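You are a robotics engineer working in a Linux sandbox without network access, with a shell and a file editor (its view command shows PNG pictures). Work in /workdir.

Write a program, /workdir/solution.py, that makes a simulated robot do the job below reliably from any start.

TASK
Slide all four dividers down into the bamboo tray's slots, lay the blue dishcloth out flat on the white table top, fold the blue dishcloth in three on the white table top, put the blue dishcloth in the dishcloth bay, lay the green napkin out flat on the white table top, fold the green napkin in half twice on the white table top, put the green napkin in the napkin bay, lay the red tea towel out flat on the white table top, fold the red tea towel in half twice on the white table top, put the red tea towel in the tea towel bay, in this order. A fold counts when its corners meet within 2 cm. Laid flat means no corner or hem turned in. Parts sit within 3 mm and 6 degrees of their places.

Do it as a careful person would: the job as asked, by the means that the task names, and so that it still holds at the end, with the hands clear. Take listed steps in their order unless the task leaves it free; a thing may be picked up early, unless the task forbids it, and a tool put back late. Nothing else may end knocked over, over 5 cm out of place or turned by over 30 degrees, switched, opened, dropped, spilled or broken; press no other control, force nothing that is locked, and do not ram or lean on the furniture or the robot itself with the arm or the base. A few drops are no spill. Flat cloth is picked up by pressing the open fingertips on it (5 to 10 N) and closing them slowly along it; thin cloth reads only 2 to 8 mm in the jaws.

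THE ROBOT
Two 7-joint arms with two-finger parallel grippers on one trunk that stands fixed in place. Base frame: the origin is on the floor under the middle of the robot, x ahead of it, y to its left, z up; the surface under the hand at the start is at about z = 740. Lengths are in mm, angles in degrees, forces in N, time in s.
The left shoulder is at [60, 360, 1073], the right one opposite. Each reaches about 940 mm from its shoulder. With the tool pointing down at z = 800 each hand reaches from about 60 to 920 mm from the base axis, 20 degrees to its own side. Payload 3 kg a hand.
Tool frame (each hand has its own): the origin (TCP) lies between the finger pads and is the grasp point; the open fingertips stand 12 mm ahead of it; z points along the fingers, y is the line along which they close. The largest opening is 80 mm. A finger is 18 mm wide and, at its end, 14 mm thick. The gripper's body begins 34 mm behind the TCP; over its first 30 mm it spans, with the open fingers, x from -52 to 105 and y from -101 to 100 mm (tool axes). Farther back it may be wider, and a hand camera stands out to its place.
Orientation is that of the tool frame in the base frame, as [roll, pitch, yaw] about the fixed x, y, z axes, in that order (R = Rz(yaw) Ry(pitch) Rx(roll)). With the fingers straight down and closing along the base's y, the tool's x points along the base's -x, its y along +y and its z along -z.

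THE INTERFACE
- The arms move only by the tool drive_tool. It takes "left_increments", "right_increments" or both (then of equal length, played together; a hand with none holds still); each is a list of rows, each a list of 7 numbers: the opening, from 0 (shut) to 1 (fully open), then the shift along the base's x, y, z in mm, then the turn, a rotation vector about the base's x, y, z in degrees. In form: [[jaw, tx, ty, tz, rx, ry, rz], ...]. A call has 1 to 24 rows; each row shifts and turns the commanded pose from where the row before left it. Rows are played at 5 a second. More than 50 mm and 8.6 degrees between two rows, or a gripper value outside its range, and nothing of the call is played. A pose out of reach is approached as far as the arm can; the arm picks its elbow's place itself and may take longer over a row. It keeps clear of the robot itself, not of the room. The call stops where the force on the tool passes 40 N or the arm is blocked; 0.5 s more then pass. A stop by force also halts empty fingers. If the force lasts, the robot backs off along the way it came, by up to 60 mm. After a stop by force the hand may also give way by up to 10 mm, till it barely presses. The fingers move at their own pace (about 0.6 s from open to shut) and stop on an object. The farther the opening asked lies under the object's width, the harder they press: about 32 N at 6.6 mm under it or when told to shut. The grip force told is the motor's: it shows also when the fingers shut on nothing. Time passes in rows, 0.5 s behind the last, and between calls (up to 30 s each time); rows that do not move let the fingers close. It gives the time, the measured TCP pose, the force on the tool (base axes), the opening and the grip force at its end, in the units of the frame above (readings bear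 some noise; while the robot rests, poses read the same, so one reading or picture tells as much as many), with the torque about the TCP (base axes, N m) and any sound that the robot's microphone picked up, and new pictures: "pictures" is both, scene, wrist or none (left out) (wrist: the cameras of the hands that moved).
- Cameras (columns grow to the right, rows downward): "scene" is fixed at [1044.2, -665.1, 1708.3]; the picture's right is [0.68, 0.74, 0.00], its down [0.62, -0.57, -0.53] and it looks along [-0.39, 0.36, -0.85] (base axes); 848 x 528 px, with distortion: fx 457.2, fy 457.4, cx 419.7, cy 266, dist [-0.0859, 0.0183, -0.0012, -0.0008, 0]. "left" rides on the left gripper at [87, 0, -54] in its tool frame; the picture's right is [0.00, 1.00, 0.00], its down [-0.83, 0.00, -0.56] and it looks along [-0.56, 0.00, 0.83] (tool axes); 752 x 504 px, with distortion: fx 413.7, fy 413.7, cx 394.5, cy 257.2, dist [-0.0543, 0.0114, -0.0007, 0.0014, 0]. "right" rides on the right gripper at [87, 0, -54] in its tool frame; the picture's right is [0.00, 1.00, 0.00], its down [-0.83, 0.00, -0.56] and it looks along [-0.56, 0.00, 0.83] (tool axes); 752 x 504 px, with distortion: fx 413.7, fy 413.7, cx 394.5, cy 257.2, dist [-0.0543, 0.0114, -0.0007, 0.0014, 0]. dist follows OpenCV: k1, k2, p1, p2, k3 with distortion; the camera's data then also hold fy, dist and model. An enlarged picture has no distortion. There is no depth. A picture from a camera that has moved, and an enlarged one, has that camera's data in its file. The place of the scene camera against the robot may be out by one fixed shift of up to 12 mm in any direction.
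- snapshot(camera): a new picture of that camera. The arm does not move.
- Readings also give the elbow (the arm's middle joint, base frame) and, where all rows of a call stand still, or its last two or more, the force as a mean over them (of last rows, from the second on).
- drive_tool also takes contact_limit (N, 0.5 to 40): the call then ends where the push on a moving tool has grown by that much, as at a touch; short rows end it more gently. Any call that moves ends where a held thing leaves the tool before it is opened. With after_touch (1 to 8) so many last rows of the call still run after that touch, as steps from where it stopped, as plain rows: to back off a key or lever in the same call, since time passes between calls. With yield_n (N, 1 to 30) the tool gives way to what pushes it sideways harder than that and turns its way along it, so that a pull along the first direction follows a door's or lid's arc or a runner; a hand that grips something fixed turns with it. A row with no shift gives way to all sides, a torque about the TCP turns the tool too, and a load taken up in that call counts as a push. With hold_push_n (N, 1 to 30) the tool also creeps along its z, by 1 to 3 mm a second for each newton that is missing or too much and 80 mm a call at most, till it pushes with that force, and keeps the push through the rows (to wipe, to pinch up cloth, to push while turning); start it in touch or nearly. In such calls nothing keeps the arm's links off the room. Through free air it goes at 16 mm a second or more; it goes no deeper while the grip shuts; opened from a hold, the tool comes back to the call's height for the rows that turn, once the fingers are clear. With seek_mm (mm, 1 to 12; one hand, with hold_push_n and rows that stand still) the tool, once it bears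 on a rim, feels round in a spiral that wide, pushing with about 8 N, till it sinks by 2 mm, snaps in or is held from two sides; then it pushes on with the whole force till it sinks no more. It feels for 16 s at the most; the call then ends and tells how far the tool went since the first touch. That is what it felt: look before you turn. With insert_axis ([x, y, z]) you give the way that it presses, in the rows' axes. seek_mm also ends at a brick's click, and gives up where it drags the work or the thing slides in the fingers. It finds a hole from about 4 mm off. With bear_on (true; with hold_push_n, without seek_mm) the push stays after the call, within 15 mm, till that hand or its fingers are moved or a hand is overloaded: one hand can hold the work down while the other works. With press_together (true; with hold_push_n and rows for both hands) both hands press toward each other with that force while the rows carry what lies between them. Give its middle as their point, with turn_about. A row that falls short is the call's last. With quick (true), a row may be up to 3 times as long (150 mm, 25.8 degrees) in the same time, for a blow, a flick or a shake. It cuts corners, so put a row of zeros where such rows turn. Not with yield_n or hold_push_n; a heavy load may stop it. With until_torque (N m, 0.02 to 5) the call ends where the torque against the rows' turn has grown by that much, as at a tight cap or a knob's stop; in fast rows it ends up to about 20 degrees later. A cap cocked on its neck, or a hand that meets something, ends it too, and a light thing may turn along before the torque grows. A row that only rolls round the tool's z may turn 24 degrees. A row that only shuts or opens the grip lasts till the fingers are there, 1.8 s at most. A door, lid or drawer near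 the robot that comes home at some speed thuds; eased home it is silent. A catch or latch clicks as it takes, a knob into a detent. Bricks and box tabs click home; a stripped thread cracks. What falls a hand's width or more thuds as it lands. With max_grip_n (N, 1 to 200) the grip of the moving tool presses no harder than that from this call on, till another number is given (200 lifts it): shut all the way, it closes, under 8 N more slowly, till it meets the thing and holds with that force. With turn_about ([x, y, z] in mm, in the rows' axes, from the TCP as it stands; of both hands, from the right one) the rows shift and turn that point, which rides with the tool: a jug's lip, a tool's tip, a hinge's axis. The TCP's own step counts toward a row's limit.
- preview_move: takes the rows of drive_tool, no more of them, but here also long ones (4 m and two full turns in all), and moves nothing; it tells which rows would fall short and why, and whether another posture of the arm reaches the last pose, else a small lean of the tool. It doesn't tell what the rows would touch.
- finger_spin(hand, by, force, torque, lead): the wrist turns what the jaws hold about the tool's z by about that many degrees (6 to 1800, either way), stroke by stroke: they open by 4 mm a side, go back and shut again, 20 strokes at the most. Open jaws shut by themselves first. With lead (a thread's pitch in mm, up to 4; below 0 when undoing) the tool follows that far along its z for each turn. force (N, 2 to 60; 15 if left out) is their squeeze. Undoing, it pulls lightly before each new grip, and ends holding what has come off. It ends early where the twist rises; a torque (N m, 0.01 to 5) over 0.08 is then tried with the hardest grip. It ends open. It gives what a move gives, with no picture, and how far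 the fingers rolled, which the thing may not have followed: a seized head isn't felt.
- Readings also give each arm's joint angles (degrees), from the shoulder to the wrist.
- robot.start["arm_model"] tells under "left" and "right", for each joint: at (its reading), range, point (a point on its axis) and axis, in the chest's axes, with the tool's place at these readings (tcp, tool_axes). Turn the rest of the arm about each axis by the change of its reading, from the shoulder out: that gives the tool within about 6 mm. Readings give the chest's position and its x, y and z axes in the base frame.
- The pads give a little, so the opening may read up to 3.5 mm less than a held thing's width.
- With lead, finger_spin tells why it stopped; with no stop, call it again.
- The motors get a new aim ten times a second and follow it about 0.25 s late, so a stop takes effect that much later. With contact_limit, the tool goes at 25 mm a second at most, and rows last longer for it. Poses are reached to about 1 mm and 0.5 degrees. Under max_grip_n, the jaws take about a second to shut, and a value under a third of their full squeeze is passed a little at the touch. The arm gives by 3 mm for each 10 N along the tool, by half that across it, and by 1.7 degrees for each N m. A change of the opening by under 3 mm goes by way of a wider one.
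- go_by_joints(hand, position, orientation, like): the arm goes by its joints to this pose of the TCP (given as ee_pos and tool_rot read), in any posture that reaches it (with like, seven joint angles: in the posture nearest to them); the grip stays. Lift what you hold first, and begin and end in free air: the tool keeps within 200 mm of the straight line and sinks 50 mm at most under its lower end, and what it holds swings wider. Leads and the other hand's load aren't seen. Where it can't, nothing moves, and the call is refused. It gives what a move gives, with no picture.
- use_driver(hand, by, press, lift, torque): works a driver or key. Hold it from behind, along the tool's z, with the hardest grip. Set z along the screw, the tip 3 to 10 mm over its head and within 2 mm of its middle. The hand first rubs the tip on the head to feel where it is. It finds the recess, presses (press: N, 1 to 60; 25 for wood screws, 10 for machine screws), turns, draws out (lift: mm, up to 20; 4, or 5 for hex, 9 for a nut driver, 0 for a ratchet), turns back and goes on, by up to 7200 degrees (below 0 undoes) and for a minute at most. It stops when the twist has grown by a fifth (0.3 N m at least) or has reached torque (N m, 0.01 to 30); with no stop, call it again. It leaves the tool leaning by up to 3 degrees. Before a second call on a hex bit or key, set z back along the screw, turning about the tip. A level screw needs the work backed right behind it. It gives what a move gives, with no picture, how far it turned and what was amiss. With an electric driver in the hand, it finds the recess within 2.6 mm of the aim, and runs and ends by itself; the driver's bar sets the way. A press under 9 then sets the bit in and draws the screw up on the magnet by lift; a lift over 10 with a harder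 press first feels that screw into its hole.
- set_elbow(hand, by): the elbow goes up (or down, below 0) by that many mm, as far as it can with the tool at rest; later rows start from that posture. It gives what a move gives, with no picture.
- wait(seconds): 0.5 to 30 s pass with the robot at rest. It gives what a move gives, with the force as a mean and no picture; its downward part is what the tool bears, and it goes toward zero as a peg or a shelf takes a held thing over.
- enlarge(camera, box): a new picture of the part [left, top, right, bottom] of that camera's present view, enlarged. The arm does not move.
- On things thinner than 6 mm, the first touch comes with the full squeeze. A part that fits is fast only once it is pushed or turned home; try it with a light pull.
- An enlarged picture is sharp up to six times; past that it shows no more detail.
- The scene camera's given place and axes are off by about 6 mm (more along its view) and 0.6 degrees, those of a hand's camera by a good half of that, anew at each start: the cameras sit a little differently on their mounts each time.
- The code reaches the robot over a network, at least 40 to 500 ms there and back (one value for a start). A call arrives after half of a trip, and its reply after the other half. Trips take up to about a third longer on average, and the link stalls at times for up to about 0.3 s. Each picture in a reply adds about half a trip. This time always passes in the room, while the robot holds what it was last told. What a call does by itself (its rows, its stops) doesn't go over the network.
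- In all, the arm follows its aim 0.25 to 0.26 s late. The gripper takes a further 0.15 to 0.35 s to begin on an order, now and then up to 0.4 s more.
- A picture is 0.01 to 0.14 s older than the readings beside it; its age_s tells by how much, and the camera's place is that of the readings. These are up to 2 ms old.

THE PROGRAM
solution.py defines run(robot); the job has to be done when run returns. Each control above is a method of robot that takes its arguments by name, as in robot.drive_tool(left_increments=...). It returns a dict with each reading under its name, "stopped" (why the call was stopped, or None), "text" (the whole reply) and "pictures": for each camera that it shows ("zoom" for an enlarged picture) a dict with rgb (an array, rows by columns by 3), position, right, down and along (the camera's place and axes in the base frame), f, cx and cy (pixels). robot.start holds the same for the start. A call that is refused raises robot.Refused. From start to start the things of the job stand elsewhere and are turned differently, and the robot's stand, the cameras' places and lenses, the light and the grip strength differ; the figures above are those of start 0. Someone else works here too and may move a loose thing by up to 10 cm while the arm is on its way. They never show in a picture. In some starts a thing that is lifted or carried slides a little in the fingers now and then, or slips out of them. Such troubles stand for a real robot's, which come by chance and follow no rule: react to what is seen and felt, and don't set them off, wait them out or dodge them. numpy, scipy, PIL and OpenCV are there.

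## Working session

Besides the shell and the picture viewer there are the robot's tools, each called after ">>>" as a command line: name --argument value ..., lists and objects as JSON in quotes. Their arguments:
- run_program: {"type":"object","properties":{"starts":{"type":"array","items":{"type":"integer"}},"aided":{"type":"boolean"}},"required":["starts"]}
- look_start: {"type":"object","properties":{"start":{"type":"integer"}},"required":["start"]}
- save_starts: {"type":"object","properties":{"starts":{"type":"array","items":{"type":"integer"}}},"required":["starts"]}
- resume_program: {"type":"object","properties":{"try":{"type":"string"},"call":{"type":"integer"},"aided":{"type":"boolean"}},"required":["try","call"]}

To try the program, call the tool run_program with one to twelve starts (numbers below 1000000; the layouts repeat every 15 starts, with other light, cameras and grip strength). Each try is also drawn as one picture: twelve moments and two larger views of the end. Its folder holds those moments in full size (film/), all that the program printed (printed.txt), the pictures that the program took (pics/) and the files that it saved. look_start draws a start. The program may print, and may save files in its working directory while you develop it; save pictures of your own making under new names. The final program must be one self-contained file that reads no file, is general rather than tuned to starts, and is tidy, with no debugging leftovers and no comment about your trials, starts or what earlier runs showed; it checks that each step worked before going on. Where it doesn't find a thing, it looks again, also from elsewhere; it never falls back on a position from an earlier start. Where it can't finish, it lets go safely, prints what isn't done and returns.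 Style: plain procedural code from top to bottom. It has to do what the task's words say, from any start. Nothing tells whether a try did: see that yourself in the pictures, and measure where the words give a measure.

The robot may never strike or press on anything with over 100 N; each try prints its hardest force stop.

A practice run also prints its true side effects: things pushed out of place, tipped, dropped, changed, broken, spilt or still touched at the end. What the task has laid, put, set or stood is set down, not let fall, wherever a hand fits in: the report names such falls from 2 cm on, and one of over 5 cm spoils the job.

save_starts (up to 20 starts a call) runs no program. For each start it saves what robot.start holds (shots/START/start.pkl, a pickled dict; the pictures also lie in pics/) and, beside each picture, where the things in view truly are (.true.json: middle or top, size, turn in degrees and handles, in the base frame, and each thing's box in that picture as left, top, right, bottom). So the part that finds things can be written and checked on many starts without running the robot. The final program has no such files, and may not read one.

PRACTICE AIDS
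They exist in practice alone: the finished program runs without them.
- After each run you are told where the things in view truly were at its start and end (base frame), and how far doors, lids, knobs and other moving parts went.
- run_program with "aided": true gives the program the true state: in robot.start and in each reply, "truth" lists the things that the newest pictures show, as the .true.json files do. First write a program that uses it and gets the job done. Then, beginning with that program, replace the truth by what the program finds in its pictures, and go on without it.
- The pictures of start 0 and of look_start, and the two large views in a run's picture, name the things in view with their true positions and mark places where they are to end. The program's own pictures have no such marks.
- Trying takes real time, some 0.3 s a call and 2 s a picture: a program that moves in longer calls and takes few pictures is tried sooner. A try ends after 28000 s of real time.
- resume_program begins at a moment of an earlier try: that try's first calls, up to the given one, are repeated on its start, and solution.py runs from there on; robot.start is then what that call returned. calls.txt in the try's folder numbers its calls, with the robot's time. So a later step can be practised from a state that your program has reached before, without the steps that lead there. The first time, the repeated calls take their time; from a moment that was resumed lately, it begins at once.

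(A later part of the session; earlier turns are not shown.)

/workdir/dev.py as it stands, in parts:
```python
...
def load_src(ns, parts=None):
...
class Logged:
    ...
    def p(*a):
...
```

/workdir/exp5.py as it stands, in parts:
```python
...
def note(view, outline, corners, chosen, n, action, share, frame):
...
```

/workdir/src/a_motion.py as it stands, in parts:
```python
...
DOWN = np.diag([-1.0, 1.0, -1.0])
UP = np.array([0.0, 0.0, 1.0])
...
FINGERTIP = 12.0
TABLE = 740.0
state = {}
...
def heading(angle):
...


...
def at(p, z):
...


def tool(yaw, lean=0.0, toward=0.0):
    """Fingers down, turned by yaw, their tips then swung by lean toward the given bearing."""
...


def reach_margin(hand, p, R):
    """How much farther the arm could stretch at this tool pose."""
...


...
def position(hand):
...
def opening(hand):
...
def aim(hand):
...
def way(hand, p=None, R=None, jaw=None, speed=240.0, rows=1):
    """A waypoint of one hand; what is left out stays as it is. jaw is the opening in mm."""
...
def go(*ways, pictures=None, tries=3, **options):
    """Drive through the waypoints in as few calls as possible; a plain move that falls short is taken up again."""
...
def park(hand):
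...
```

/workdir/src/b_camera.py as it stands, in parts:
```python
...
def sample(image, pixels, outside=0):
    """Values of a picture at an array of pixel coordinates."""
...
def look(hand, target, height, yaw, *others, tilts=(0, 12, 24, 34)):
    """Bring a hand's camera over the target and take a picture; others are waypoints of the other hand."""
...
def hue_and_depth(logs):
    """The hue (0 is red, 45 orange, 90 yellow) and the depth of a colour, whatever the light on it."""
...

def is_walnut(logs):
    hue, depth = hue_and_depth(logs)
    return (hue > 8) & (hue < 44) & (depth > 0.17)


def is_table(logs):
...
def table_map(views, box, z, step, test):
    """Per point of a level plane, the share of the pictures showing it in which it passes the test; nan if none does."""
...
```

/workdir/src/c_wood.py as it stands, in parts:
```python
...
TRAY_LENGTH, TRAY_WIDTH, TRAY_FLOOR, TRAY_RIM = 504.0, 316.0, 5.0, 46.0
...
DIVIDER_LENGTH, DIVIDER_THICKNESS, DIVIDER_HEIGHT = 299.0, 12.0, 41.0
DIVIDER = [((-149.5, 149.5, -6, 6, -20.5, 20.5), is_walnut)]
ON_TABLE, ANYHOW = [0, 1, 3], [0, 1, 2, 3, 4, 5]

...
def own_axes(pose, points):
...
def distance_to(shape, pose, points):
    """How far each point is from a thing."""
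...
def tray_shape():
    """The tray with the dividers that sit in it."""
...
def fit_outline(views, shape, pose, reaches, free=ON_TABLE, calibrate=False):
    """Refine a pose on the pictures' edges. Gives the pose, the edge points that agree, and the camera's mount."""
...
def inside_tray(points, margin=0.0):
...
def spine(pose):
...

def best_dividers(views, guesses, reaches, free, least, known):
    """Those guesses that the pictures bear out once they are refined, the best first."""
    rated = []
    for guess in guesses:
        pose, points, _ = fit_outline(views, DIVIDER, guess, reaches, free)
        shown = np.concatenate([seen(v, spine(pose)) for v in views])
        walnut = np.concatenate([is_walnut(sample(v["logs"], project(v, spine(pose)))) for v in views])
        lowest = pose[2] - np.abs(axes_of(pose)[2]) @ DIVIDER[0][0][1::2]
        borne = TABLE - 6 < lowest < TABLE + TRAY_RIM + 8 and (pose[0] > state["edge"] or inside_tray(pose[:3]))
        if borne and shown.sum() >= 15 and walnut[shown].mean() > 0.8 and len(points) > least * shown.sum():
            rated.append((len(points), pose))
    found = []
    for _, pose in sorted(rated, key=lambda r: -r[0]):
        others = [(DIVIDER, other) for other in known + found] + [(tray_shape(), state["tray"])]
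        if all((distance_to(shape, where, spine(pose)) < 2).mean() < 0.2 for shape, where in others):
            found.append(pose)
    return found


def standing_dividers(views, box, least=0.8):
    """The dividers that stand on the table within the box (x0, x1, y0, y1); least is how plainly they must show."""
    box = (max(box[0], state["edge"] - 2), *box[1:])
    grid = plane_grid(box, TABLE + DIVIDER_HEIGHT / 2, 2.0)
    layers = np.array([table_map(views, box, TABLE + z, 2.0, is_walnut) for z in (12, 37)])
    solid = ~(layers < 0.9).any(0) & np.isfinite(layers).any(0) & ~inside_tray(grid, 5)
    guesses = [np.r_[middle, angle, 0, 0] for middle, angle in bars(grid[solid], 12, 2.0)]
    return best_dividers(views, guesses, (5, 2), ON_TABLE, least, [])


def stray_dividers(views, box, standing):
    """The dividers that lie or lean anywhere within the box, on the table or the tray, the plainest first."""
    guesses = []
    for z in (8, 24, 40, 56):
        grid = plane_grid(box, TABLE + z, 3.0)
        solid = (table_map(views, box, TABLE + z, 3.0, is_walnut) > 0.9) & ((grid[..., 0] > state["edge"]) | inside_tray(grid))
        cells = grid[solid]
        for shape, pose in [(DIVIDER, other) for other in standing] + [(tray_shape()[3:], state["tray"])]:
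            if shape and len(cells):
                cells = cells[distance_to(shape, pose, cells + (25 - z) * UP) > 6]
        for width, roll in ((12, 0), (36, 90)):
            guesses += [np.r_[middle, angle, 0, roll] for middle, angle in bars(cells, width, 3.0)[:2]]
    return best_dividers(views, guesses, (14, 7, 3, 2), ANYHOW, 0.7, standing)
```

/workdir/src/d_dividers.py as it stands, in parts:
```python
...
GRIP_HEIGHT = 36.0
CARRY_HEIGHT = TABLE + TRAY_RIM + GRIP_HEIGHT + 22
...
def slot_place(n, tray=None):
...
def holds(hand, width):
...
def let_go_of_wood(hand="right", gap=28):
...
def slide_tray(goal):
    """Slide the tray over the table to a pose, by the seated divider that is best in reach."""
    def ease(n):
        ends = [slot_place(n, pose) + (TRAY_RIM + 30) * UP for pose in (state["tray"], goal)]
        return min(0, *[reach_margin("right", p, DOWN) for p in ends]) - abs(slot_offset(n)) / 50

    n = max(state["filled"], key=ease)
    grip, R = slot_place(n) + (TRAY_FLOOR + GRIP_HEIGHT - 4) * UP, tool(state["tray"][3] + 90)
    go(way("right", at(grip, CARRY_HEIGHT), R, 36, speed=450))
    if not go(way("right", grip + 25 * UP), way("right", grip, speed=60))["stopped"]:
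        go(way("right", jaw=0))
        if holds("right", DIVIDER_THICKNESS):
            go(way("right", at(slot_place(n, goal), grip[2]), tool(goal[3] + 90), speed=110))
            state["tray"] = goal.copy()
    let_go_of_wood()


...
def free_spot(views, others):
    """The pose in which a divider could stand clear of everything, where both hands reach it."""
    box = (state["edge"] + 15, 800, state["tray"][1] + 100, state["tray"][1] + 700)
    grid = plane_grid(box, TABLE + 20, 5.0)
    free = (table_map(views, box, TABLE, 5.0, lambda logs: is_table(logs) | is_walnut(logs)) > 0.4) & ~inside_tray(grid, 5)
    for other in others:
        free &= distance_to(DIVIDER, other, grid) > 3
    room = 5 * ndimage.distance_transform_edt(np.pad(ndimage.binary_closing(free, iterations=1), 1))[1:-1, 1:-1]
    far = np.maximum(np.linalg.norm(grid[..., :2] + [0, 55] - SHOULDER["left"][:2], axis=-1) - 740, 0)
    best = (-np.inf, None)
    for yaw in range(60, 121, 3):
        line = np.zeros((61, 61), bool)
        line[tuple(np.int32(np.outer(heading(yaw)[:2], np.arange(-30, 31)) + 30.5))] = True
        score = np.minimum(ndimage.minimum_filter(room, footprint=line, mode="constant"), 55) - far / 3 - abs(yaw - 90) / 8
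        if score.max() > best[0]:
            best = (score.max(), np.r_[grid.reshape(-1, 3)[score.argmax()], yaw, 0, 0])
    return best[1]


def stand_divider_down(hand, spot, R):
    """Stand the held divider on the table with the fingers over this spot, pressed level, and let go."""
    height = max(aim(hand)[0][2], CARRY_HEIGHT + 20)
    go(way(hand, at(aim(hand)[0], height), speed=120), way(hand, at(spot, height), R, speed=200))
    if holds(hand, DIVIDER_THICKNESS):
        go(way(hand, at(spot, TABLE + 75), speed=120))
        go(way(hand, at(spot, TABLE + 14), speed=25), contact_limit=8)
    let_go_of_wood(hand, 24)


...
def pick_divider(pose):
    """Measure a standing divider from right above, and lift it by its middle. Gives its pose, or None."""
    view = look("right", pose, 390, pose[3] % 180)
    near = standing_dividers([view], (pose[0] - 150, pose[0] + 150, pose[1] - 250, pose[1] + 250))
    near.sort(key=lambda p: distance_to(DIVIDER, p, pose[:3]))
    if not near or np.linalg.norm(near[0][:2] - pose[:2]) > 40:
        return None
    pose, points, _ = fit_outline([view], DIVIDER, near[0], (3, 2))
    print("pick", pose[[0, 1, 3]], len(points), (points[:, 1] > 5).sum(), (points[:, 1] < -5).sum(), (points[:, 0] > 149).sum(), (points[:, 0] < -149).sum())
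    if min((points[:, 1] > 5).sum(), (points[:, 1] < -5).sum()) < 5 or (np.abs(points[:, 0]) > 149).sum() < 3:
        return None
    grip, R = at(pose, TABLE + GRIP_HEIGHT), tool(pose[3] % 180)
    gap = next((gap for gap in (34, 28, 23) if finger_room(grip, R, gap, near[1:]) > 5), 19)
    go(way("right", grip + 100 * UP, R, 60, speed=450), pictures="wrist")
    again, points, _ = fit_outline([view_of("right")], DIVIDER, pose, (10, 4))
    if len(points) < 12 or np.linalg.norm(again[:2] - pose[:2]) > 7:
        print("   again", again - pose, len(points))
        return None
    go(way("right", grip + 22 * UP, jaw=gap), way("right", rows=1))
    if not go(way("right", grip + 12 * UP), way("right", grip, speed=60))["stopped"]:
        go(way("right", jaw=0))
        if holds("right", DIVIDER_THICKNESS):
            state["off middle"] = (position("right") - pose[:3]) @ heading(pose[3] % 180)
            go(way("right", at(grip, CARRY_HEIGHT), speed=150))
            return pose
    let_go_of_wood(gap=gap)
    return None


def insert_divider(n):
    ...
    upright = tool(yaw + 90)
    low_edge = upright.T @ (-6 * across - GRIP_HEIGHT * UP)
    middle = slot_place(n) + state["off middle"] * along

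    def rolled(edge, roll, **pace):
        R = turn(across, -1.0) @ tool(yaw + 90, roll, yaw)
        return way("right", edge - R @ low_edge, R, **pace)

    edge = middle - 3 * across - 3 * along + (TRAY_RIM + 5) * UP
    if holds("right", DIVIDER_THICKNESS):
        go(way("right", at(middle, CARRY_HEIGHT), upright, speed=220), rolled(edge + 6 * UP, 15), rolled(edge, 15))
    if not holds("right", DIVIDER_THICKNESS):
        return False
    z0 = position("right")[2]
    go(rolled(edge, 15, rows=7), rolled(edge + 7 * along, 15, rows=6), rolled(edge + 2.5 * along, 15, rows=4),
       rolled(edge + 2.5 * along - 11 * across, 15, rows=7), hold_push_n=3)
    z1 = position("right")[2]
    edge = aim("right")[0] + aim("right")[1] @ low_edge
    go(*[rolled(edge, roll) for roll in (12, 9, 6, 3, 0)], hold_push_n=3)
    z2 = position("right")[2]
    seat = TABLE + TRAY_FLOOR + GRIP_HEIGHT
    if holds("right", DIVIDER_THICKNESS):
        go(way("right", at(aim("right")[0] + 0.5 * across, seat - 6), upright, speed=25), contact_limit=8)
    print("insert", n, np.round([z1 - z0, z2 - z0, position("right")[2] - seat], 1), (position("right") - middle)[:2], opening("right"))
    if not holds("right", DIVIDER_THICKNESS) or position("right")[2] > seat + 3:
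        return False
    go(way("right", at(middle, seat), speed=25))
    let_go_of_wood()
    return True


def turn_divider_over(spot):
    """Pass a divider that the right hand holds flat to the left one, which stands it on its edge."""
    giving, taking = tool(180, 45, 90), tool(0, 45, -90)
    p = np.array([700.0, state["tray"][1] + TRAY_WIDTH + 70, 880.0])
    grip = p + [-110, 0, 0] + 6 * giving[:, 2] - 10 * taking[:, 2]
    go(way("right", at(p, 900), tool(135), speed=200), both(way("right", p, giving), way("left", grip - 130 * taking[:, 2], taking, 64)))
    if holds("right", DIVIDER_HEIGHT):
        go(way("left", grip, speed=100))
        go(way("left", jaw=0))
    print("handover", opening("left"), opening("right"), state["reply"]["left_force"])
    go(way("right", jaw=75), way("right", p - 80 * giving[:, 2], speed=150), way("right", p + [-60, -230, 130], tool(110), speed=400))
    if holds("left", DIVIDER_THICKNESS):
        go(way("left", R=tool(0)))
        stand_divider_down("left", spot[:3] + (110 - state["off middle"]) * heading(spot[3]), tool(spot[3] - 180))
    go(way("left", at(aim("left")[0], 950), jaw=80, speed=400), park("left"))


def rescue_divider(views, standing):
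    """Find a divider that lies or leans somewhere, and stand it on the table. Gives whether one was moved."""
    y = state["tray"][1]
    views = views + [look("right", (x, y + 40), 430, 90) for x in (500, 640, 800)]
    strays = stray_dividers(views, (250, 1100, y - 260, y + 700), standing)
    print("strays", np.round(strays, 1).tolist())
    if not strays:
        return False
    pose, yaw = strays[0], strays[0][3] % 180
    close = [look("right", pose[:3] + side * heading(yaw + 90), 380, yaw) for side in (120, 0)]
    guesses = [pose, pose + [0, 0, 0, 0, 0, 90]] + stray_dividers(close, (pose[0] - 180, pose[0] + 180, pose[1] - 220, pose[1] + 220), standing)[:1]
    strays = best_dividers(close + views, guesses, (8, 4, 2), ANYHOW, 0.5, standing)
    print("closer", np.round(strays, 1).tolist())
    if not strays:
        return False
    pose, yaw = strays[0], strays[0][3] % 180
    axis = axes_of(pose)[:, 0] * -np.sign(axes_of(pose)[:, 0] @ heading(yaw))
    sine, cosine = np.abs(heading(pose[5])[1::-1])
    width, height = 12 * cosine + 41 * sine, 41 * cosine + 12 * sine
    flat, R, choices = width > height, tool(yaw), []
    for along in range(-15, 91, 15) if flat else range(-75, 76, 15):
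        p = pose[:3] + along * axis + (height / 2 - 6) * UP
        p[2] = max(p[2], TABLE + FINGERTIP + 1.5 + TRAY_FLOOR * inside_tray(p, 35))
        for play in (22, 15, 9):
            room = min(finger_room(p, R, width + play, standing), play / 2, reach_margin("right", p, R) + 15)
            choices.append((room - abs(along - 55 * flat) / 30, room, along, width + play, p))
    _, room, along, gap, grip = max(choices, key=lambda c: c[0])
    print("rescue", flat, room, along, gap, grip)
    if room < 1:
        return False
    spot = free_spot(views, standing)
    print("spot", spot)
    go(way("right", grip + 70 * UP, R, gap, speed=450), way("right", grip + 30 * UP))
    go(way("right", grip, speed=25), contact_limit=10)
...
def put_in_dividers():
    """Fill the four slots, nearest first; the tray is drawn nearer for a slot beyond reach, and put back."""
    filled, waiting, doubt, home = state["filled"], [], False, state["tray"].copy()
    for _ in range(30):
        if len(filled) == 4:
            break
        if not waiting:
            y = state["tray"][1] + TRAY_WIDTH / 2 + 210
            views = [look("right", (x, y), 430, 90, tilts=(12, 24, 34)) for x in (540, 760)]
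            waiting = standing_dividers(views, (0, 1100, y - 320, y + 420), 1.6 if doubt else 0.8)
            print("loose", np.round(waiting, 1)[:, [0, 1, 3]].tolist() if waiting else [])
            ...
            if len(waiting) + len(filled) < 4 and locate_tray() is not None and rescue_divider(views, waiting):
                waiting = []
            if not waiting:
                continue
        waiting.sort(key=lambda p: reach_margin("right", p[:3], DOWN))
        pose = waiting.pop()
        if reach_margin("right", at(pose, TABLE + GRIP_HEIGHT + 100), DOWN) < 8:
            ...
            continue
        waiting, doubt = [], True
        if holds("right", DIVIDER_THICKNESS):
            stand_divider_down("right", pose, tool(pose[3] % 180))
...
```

View /workdir/tmp/m.png

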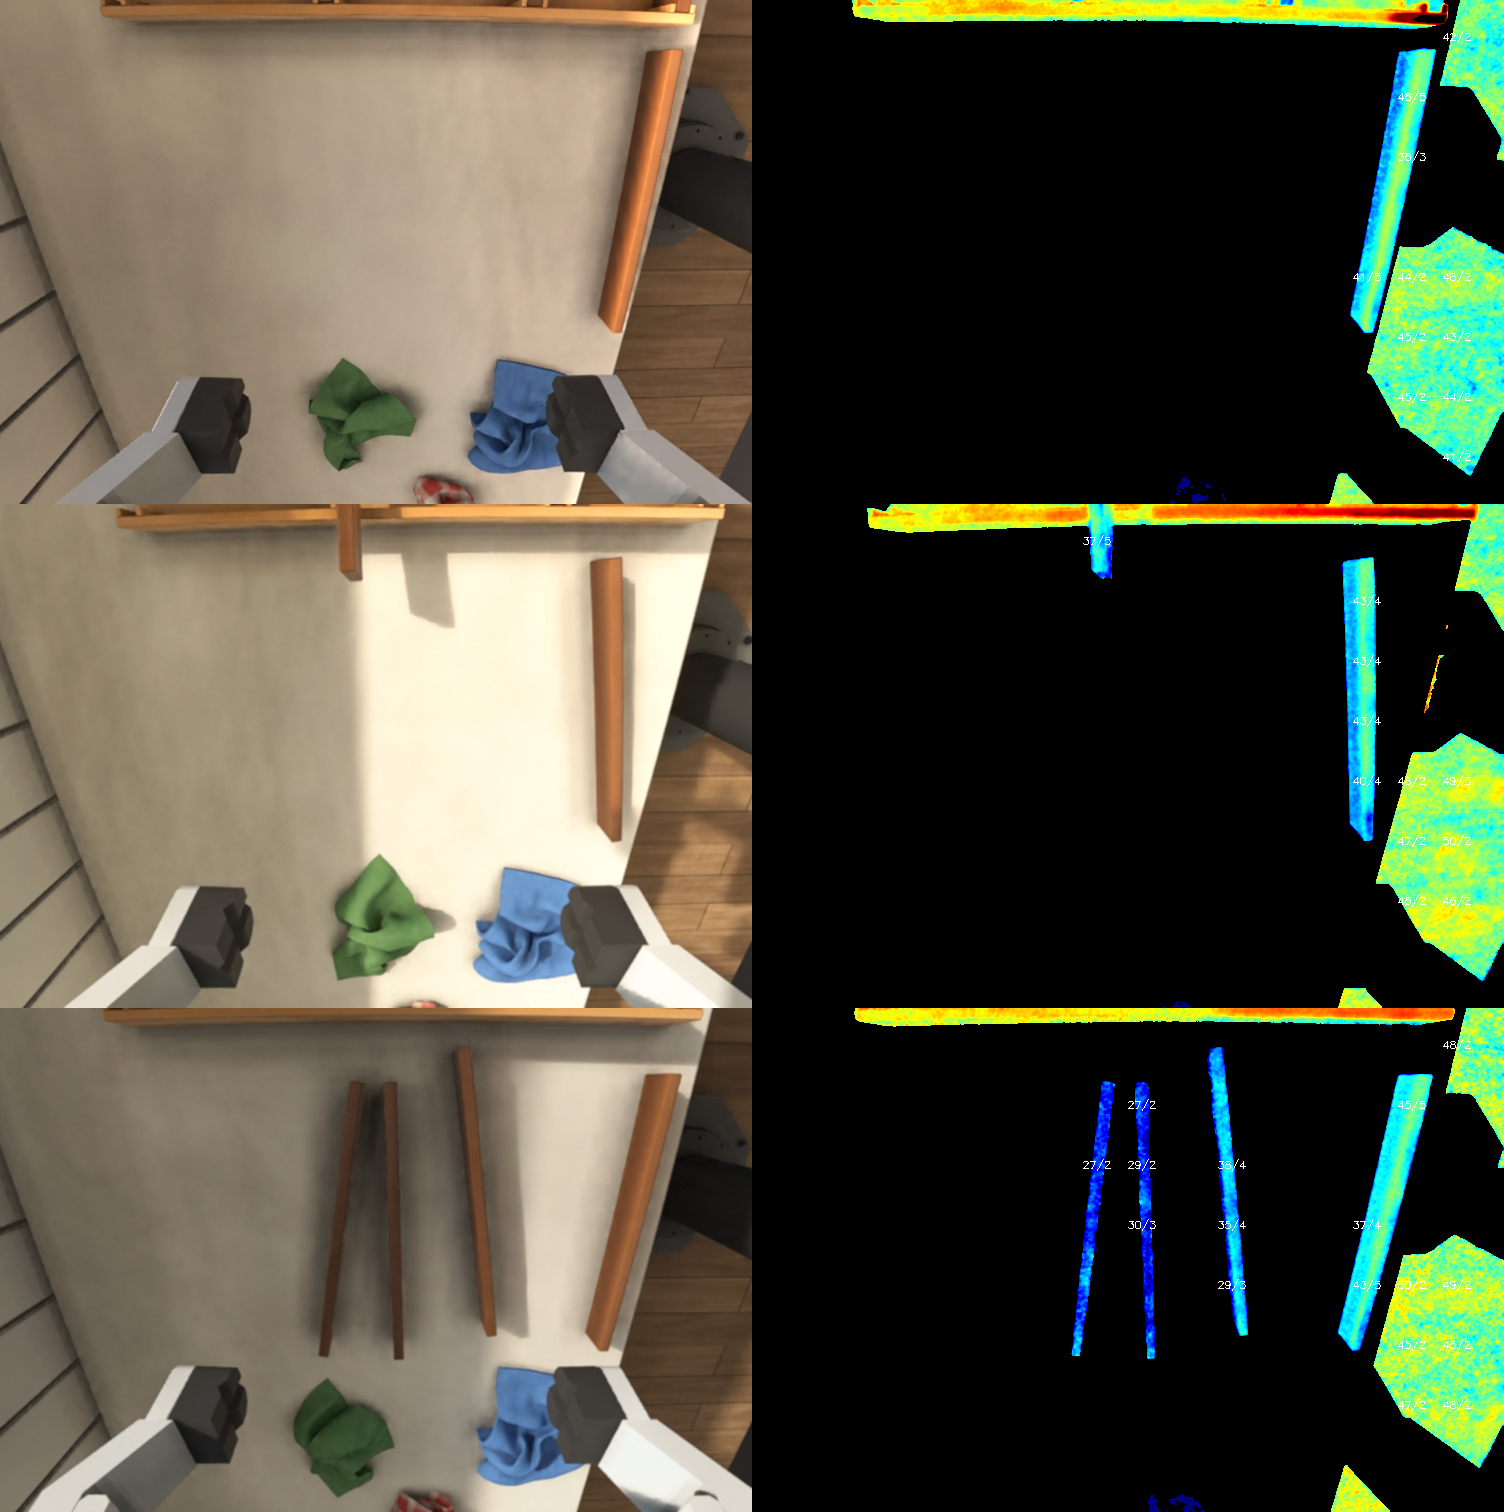

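```bash
cd /workdir; cp -r src old/src_0150; python3 - <<'E'
import re
def sub(path, pairs):
    s = open(path).read()
    for a, b in pairs:
        assert s.count(a) == 1, (path, a, s.count(a))
        s = s.replace(a, b)
    s = re.sub(r'^(\s*)print\(', r'\1note(', s, flags=re.M)
    open(path, 'w').write(s)
sub('src/a_motion.py', [])
sub('src/b_camera.py', [('''def is_walnut(logs):
    hue, depth = hue_and_depth(logs)
    return (hue > 8) & (hue < 44) & (depth > 0.17)''', '''def is_walnut(logs, yellowest=44):
    hue, depth = hue_and_depth(logs)
    return (hue > 8) & (hue < yellowest) & (depth > 0.17)''')])
sub('src/c_wood.py', [
('''DIVIDER = [((-149.5, 149.5, -6, 6, -20.5, 20.5), is_walnut)]
''', '''# Sunlight turns walnut as yellow as bamboo in the shade, so a divider is sought with three limits for its hue.
DIVIDER_SHAPES = [[((-149.5, 149.5, -6, 6, -20.5, 20.5), lambda logs, hue=hue: is_walnut(logs, hue))] for hue in (44, 49, 55)]
DIVIDER = DIVIDER_SHAPES[-1]
'''),
('def best_dividers(views, guesses, reaches, free, least, known):', 'def best_dividers(views, shape, guesses, reaches, free, least, known):'),
('pose, points, _ = fit_outline(views, DIVIDER, guess, reaches, free)', 'pose, points, _ = fit_outline(views, shape, guess, reaches, free)'),
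('walnut = np.concatenate([is_walnut(sample(', 'walnut = np.concatenate([shape[0][1](sample('),
('''        if all((distance_to(shape, where, spine(pose)) < 2).mean() < 0.2 for shape, where in others):''', '''        if all((distance_to(*other, spine(pose)) < 2).mean() < 0.2 for other in others):'''),
('table_map(views, box, TABLE + z, 2.0, is_walnut)', 'table_map(views, box, TABLE + z, 2.0, DIVIDER[0][1])'),
('best_dividers(views, guesses, (5, 2), ON_TABLE, least, [])', 'best_dividers(views, DIVIDER, guesses, (5, 2), ON_TABLE, least, [])'),
('def stray_dividers(views, box, standing):', 'def stray_dividers(views, shape, box, standing):'),
('''        solid = (table_map(views, box, TABLE + z, 3.0, is_walnut) > 0.9) & ((grid[..., 0] > state["edge"]) | inside_tray(grid))
        cells = grid[solid]
        for shape, pose in [(DIVIDER, other) for other in standing] + [(tray_shape()[3:], state["tray"])]:
            if shape and len(cells):
                cells = cells[distance_to(shape, pose, cells + (25 - z) * UP) > 6]
''', '''        searched = np.where(inside_tray(grid, 10), shape is not DIVIDER, grid[..., 0] > state["edge"])
        cells = grid[searched & (table_map(views, box, TABLE + z, 3.0, shape[0][1]) > 0.9)]
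        for known, pose in [(DIVIDER, other) for other in standing] + [(tray_shape()[3:], state["tray"])]:
            if known and len(cells):
                cells = cells[distance_to(known, pose, cells + (25 - z) * UP) > 6]
'''),
('return best_dividers(views, guesses, (14, 7, 3, 2), ANYHOW, 0.7, standing)', 'return best_dividers(views, shape, guesses, (14, 7, 3, 2), ANYHOW, 0.7, standing)'),
])
sub('src/d_dividers.py', [
('''    grip, R = slot_place(n) + (TRAY_FLOOR + GRIP_HEIGHT - 4) * UP, tool(state["tray"][3] + 90)
    go(way("right", at(grip, CARRY_HEIGHT), R, 36, speed=450))
    if not go(way("right", grip + 25 * UP), way("right", grip, speed=60))["stopped"]:''', '''    grip, R = slot_place(n) + (TRAY_RIM - 3) * UP, tool(state["tray"][3] + 90)
    go(way("right", at(grip, CARRY_HEIGHT), R, 28, speed=450))
    if not go(way("right", grip + 22 * UP), way("right", grip, speed=60))["stopped"]:'''),
('is_table(logs) | is_walnut(logs)) > 0.4', 'is_table(logs) | is_walnut(logs, 55)) > 0.4'),
('''    if len(points) < 12 or np.linalg.norm(again[:2] - pose[:2]) > 7:''', '''    if len(points) < 12 or (np.abs(own_axes(pose, again[:3]))[:2] > [18, 6]).any():'''),
('''            go(way("right", at(grip, CARRY_HEIGHT), speed=150))
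            return pose
''', '''            room = min([distance_to(DIVIDER, other, spine(pose)).min() for other in near[1:]], default=100)
            inward = np.clip(state["edge"] + 75 - spine(pose)[:, 0].min(), 0, max(room - 30, 0))
            pose[0] += inward
            go(way("right", grip + [inward, 0, 1], speed=120), way("right", at(pose, CARRY_HEIGHT), speed=150))
            return pose
'''),
('edge = middle - 3 * across - 3 * along + (TRAY_RIM + 5) * UP', 'edge = middle - 3 * across - 6 * along + (TRAY_RIM + 5) * UP'),
('''    go(rolled(edge, 15, rows=7), rolled(edge + 7 * along, 15, rows=6), rolled(edge + 2.5 * along, 15, rows=4),
       rolled(edge + 2.5 * along - 11 * across, 15, rows=7), hold_push_n=3)''', '''    go(rolled(edge, 15, rows=6), rolled(edge + 12 * along, 15, rows=8), rolled(edge + 8 * along, 15, rows=3),
       rolled(edge + 8 * along - 11 * across, 15, rows=7), hold_push_n=3)'''),
('position("right")[2] > seat + 3:', 'position("right")[2] > seat + 4:'),
('''    go(way("right", jaw=75), way("right", p - 80 * giving[:, 2], speed=150), way("right", p + [-60, -230, 130], tool(110), speed=400))
    if holds("left", DIVIDER_THICKNESS):
        go(way("left", R=tool(0)))
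        stand_divider_down("left", spot[:3] + (110 - state["off middle"]) * heading(spot[3]), tool(spot[3] - 180))
''', '''    if holds("left", DIVIDER_THICKNESS):
        go(way("right", jaw=75), way("right", p - 80 * giving[:, 2], speed=150), way("right", p + [-60, -230, 130], tool(110), speed=400))
        go(way("left", R=tool(0)))
        stand_divider_down("left", spot[:3] + (110 - state["off middle"]) * heading(spot[3]), tool(spot[3] - 180))
    else:
        go(way("left", jaw=70), way("left", grip - 130 * taking[:, 2]), park("left"))
        stand_divider_down("right", spot[:3] - state["off middle"] * heading(spot[3]), tool(spot[3]))
'''),
('''    if holds(hand, DIVIDER_THICKNESS):
        go(way(hand, at(spot, TABLE + 75), speed=120))
        go(way(hand, at(spot, TABLE + 14), speed=25), contact_limit=8)
    let_go_of_wood(hand, 24)
''', '''    if opening(hand) > 8:
        go(way(hand, at(spot, TABLE + 75), speed=120))
        go(way(hand, at(spot, TABLE + FINGERTIP + 1), speed=25), contact_limit=8)
    let_go_of_wood(hand, max(opening(hand) + 12, 24))
'''),
('''    strays = stray_dividers(views, (250, 1100, y - 260, y + 700), standing)
    print("strays", np.round(strays, 1).tolist())
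    if not strays:
        return False
''', '''    for shape in DIVIDER_SHAPES:
        strays = stray_dividers(views, shape, (250, 1100, y - 260, y + 700), standing)
        note("strays", np.round(strays, 1).tolist())
        if strays:
            break
    else:
        return False
'''),
('''    guesses = [pose, pose + [0, 0, 0, 0, 0, 90]] + stray_dividers(close, (pose[0] - 180, pose[0] + 180, pose[1] - 220, pose[1] + 220), standing)[:1]
    strays = best_dividers(close + views, guesses, (8, 4, 2), ANYHOW, 0.5, standing)
''', '''    box = (pose[0] - 180, pose[0] + 180, pose[1] - 220, pose[1] + 220)
    guesses = [pose, pose + [0, 0, 0, 0, 0, 90]] + stray_dividers(close, shape, box, standing)[:1]
    strays = best_dividers(close + views, shape, guesses, (8, 4, 2), ANYHOW, 0.5, standing)
'''),
('''    flat, R, choices = width > height, tool(yaw), []
''', '''    flat, choices = width > height, []
    R = tool(yaw, np.clip(-math.degrees(math.asin(axis[2])), -10, 16) * (width > height), yaw)
'''),
('''    if room < 1:
        return False
    spot''', '''    if room < 1:
        return shift_stray(pose[:3] + height / 2 * UP, yaw, standing)
    spot'''),
('''def rescue_divider(views, standing):''', '''def shift_stray(top, yaw, standing):
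    """Where no finger fits beside a divider, press on its top and draw it toward the side with more room."""
    def room(p):
        return min(distance_to(shape, pose, at(p, TABLE + 40)) for shape, pose in
                   [(tray_shape()[3:] or tray_shape(), state["tray"])] + [(DIVIDER, other) for other in standing])

    shift = max((side * 28 * heading(yaw + 90) for side in (1, -1)), key=lambda s: room(top + 0.6 * s))
    go(way("right", top + 80 * UP, tool(yaw), 0, speed=450), way("right", top + (FINGERTIP + 12) * UP, speed=120))
    go(way("right", rows=8), hold_push_n=5)
    go(way("right", aim("right")[0] + shift, speed=30), hold_push_n=5)
    let_go_of_wood(gap=0)
    return True


def rescue_divider(views, standing):'''),
('''    filled, waiting, doubt, home = state["filled"], [], False, state["tray"].copy()
    for _ in range(30):
        if len(filled) == 4:
            break
''', '''    filled, waiting, doubt, home = state["filled"], [], False, state["tray"].copy()
    fruitless = 0
    for _ in range(40):
        if len(filled) == 4 or fruitless == 3:
            break
'''),
('''            views = [look("right", (x, y), 430, 90, tilts=(12, 24, 34)) for x in (540, 760)]
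''', '''            views = [look("right", (x + 50 * fruitless, y), 430, 90 - 25 * fruitless, tilts=(12, 24, 34)) for x in (540, 760)]
'''),
('''                waiting = []
            if not waiting:
                continue
        waiting.sort(key=lambda p: reach_margin("right", p[:3], DOWN))
''', '''                waiting, fruitless = [], 0
                continue
            fruitless = 0 if waiting else fruitless + 1
            if not waiting:
                continue
        waiting.sort(key=lambda p: reach_margin("right", p[:3], DOWN) - 130 * (spine(p)[:, 0].min() < state["edge"] + 40))
'''),
('''        waiting, doubt = [], True
''', '''        waiting, doubt = [], pose is None
'''),
])
E
sed -n '/^def turn_divider_over/,/^def shift_stray/p' src/d_dividers.py; python3 - <<'E'
import sys; sys.path.insert(0,'/workdir')
import dev, numpy as np
ns={}; dev.load_src(ns,'abc')
# axis points toward -heading(yaw); check the sign of the lean
yaw=90; pose=np.array([0,0,0,90,-15,90.]); axis=ns['axes_of'](pose)[:,0]*-np.sign(ns['axes_of'](pose)[:,0]@ns['heading'](yaw))
import math
lean=-math.degrees(math.asin(axis[2])); R=ns['tool'](yaw,lean,yaw); print(axis,lean,R[:,0],R[:,2]@axis)
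E
```

```text
def turn_divider_over(spot):
    """Pass a divider that the right hand holds flat to the left one, which stands it on its edge."""
    giving, taking = tool(180, 45, 90), tool(0, 45, -90)
    p = np.array([700.0, state["tray"][1] + TRAY_WIDTH + 70, 880.0])
    grip = p + [-110, 0, 0] + 6 * giving[:, 2] - 10 * taking[:, 2]
    go(way("right", at(p, 900), tool(135), speed=200), both(way("right", p, giving), way("left", grip - 130 * taking[:, 2], taking, 64)))
    if holds("right", DIVIDER_HEIGHT):
        go(way("left", grip, speed=100))
        go(way("left", jaw=0))
    note("handover", opening("left"), opening("right"), state["reply"]["left_force"])
    if holds("left", DIVIDER_THICKNESS):
        go(way("right", jaw=75), way("right", p - 80 * giving[:, 2], speed=150), way("right", p + [-60, -230, 130], tool(110), speed=400))
        go(way("left", R=tool(0)))
        stand_divider_down("left", spot[:3] + (110 - state["off middle"]) * heading(spot[3]), tool(spot[3] - 180))
    else:
        go(way("left", jaw=70), way("left", grip - 130 * taking[:, 2]), park("left"))
        stand_divider_down("right", spot[:3] - state["off middle"] * heading(spot[3]), tool(spot[3]))
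    go(way("left", at(aim("left")[0], 950), jaw=80, speed=400), park("left"))


def shift_stray(top, yaw, standing):
[-1.38777878e-16 -9.65925826e-01 -2.58819045e-01] 15.000000000000009 [-2.22044605e-16 -9.65925826e-01 -2.58819045e-01] 5.599402260303447e-18
```

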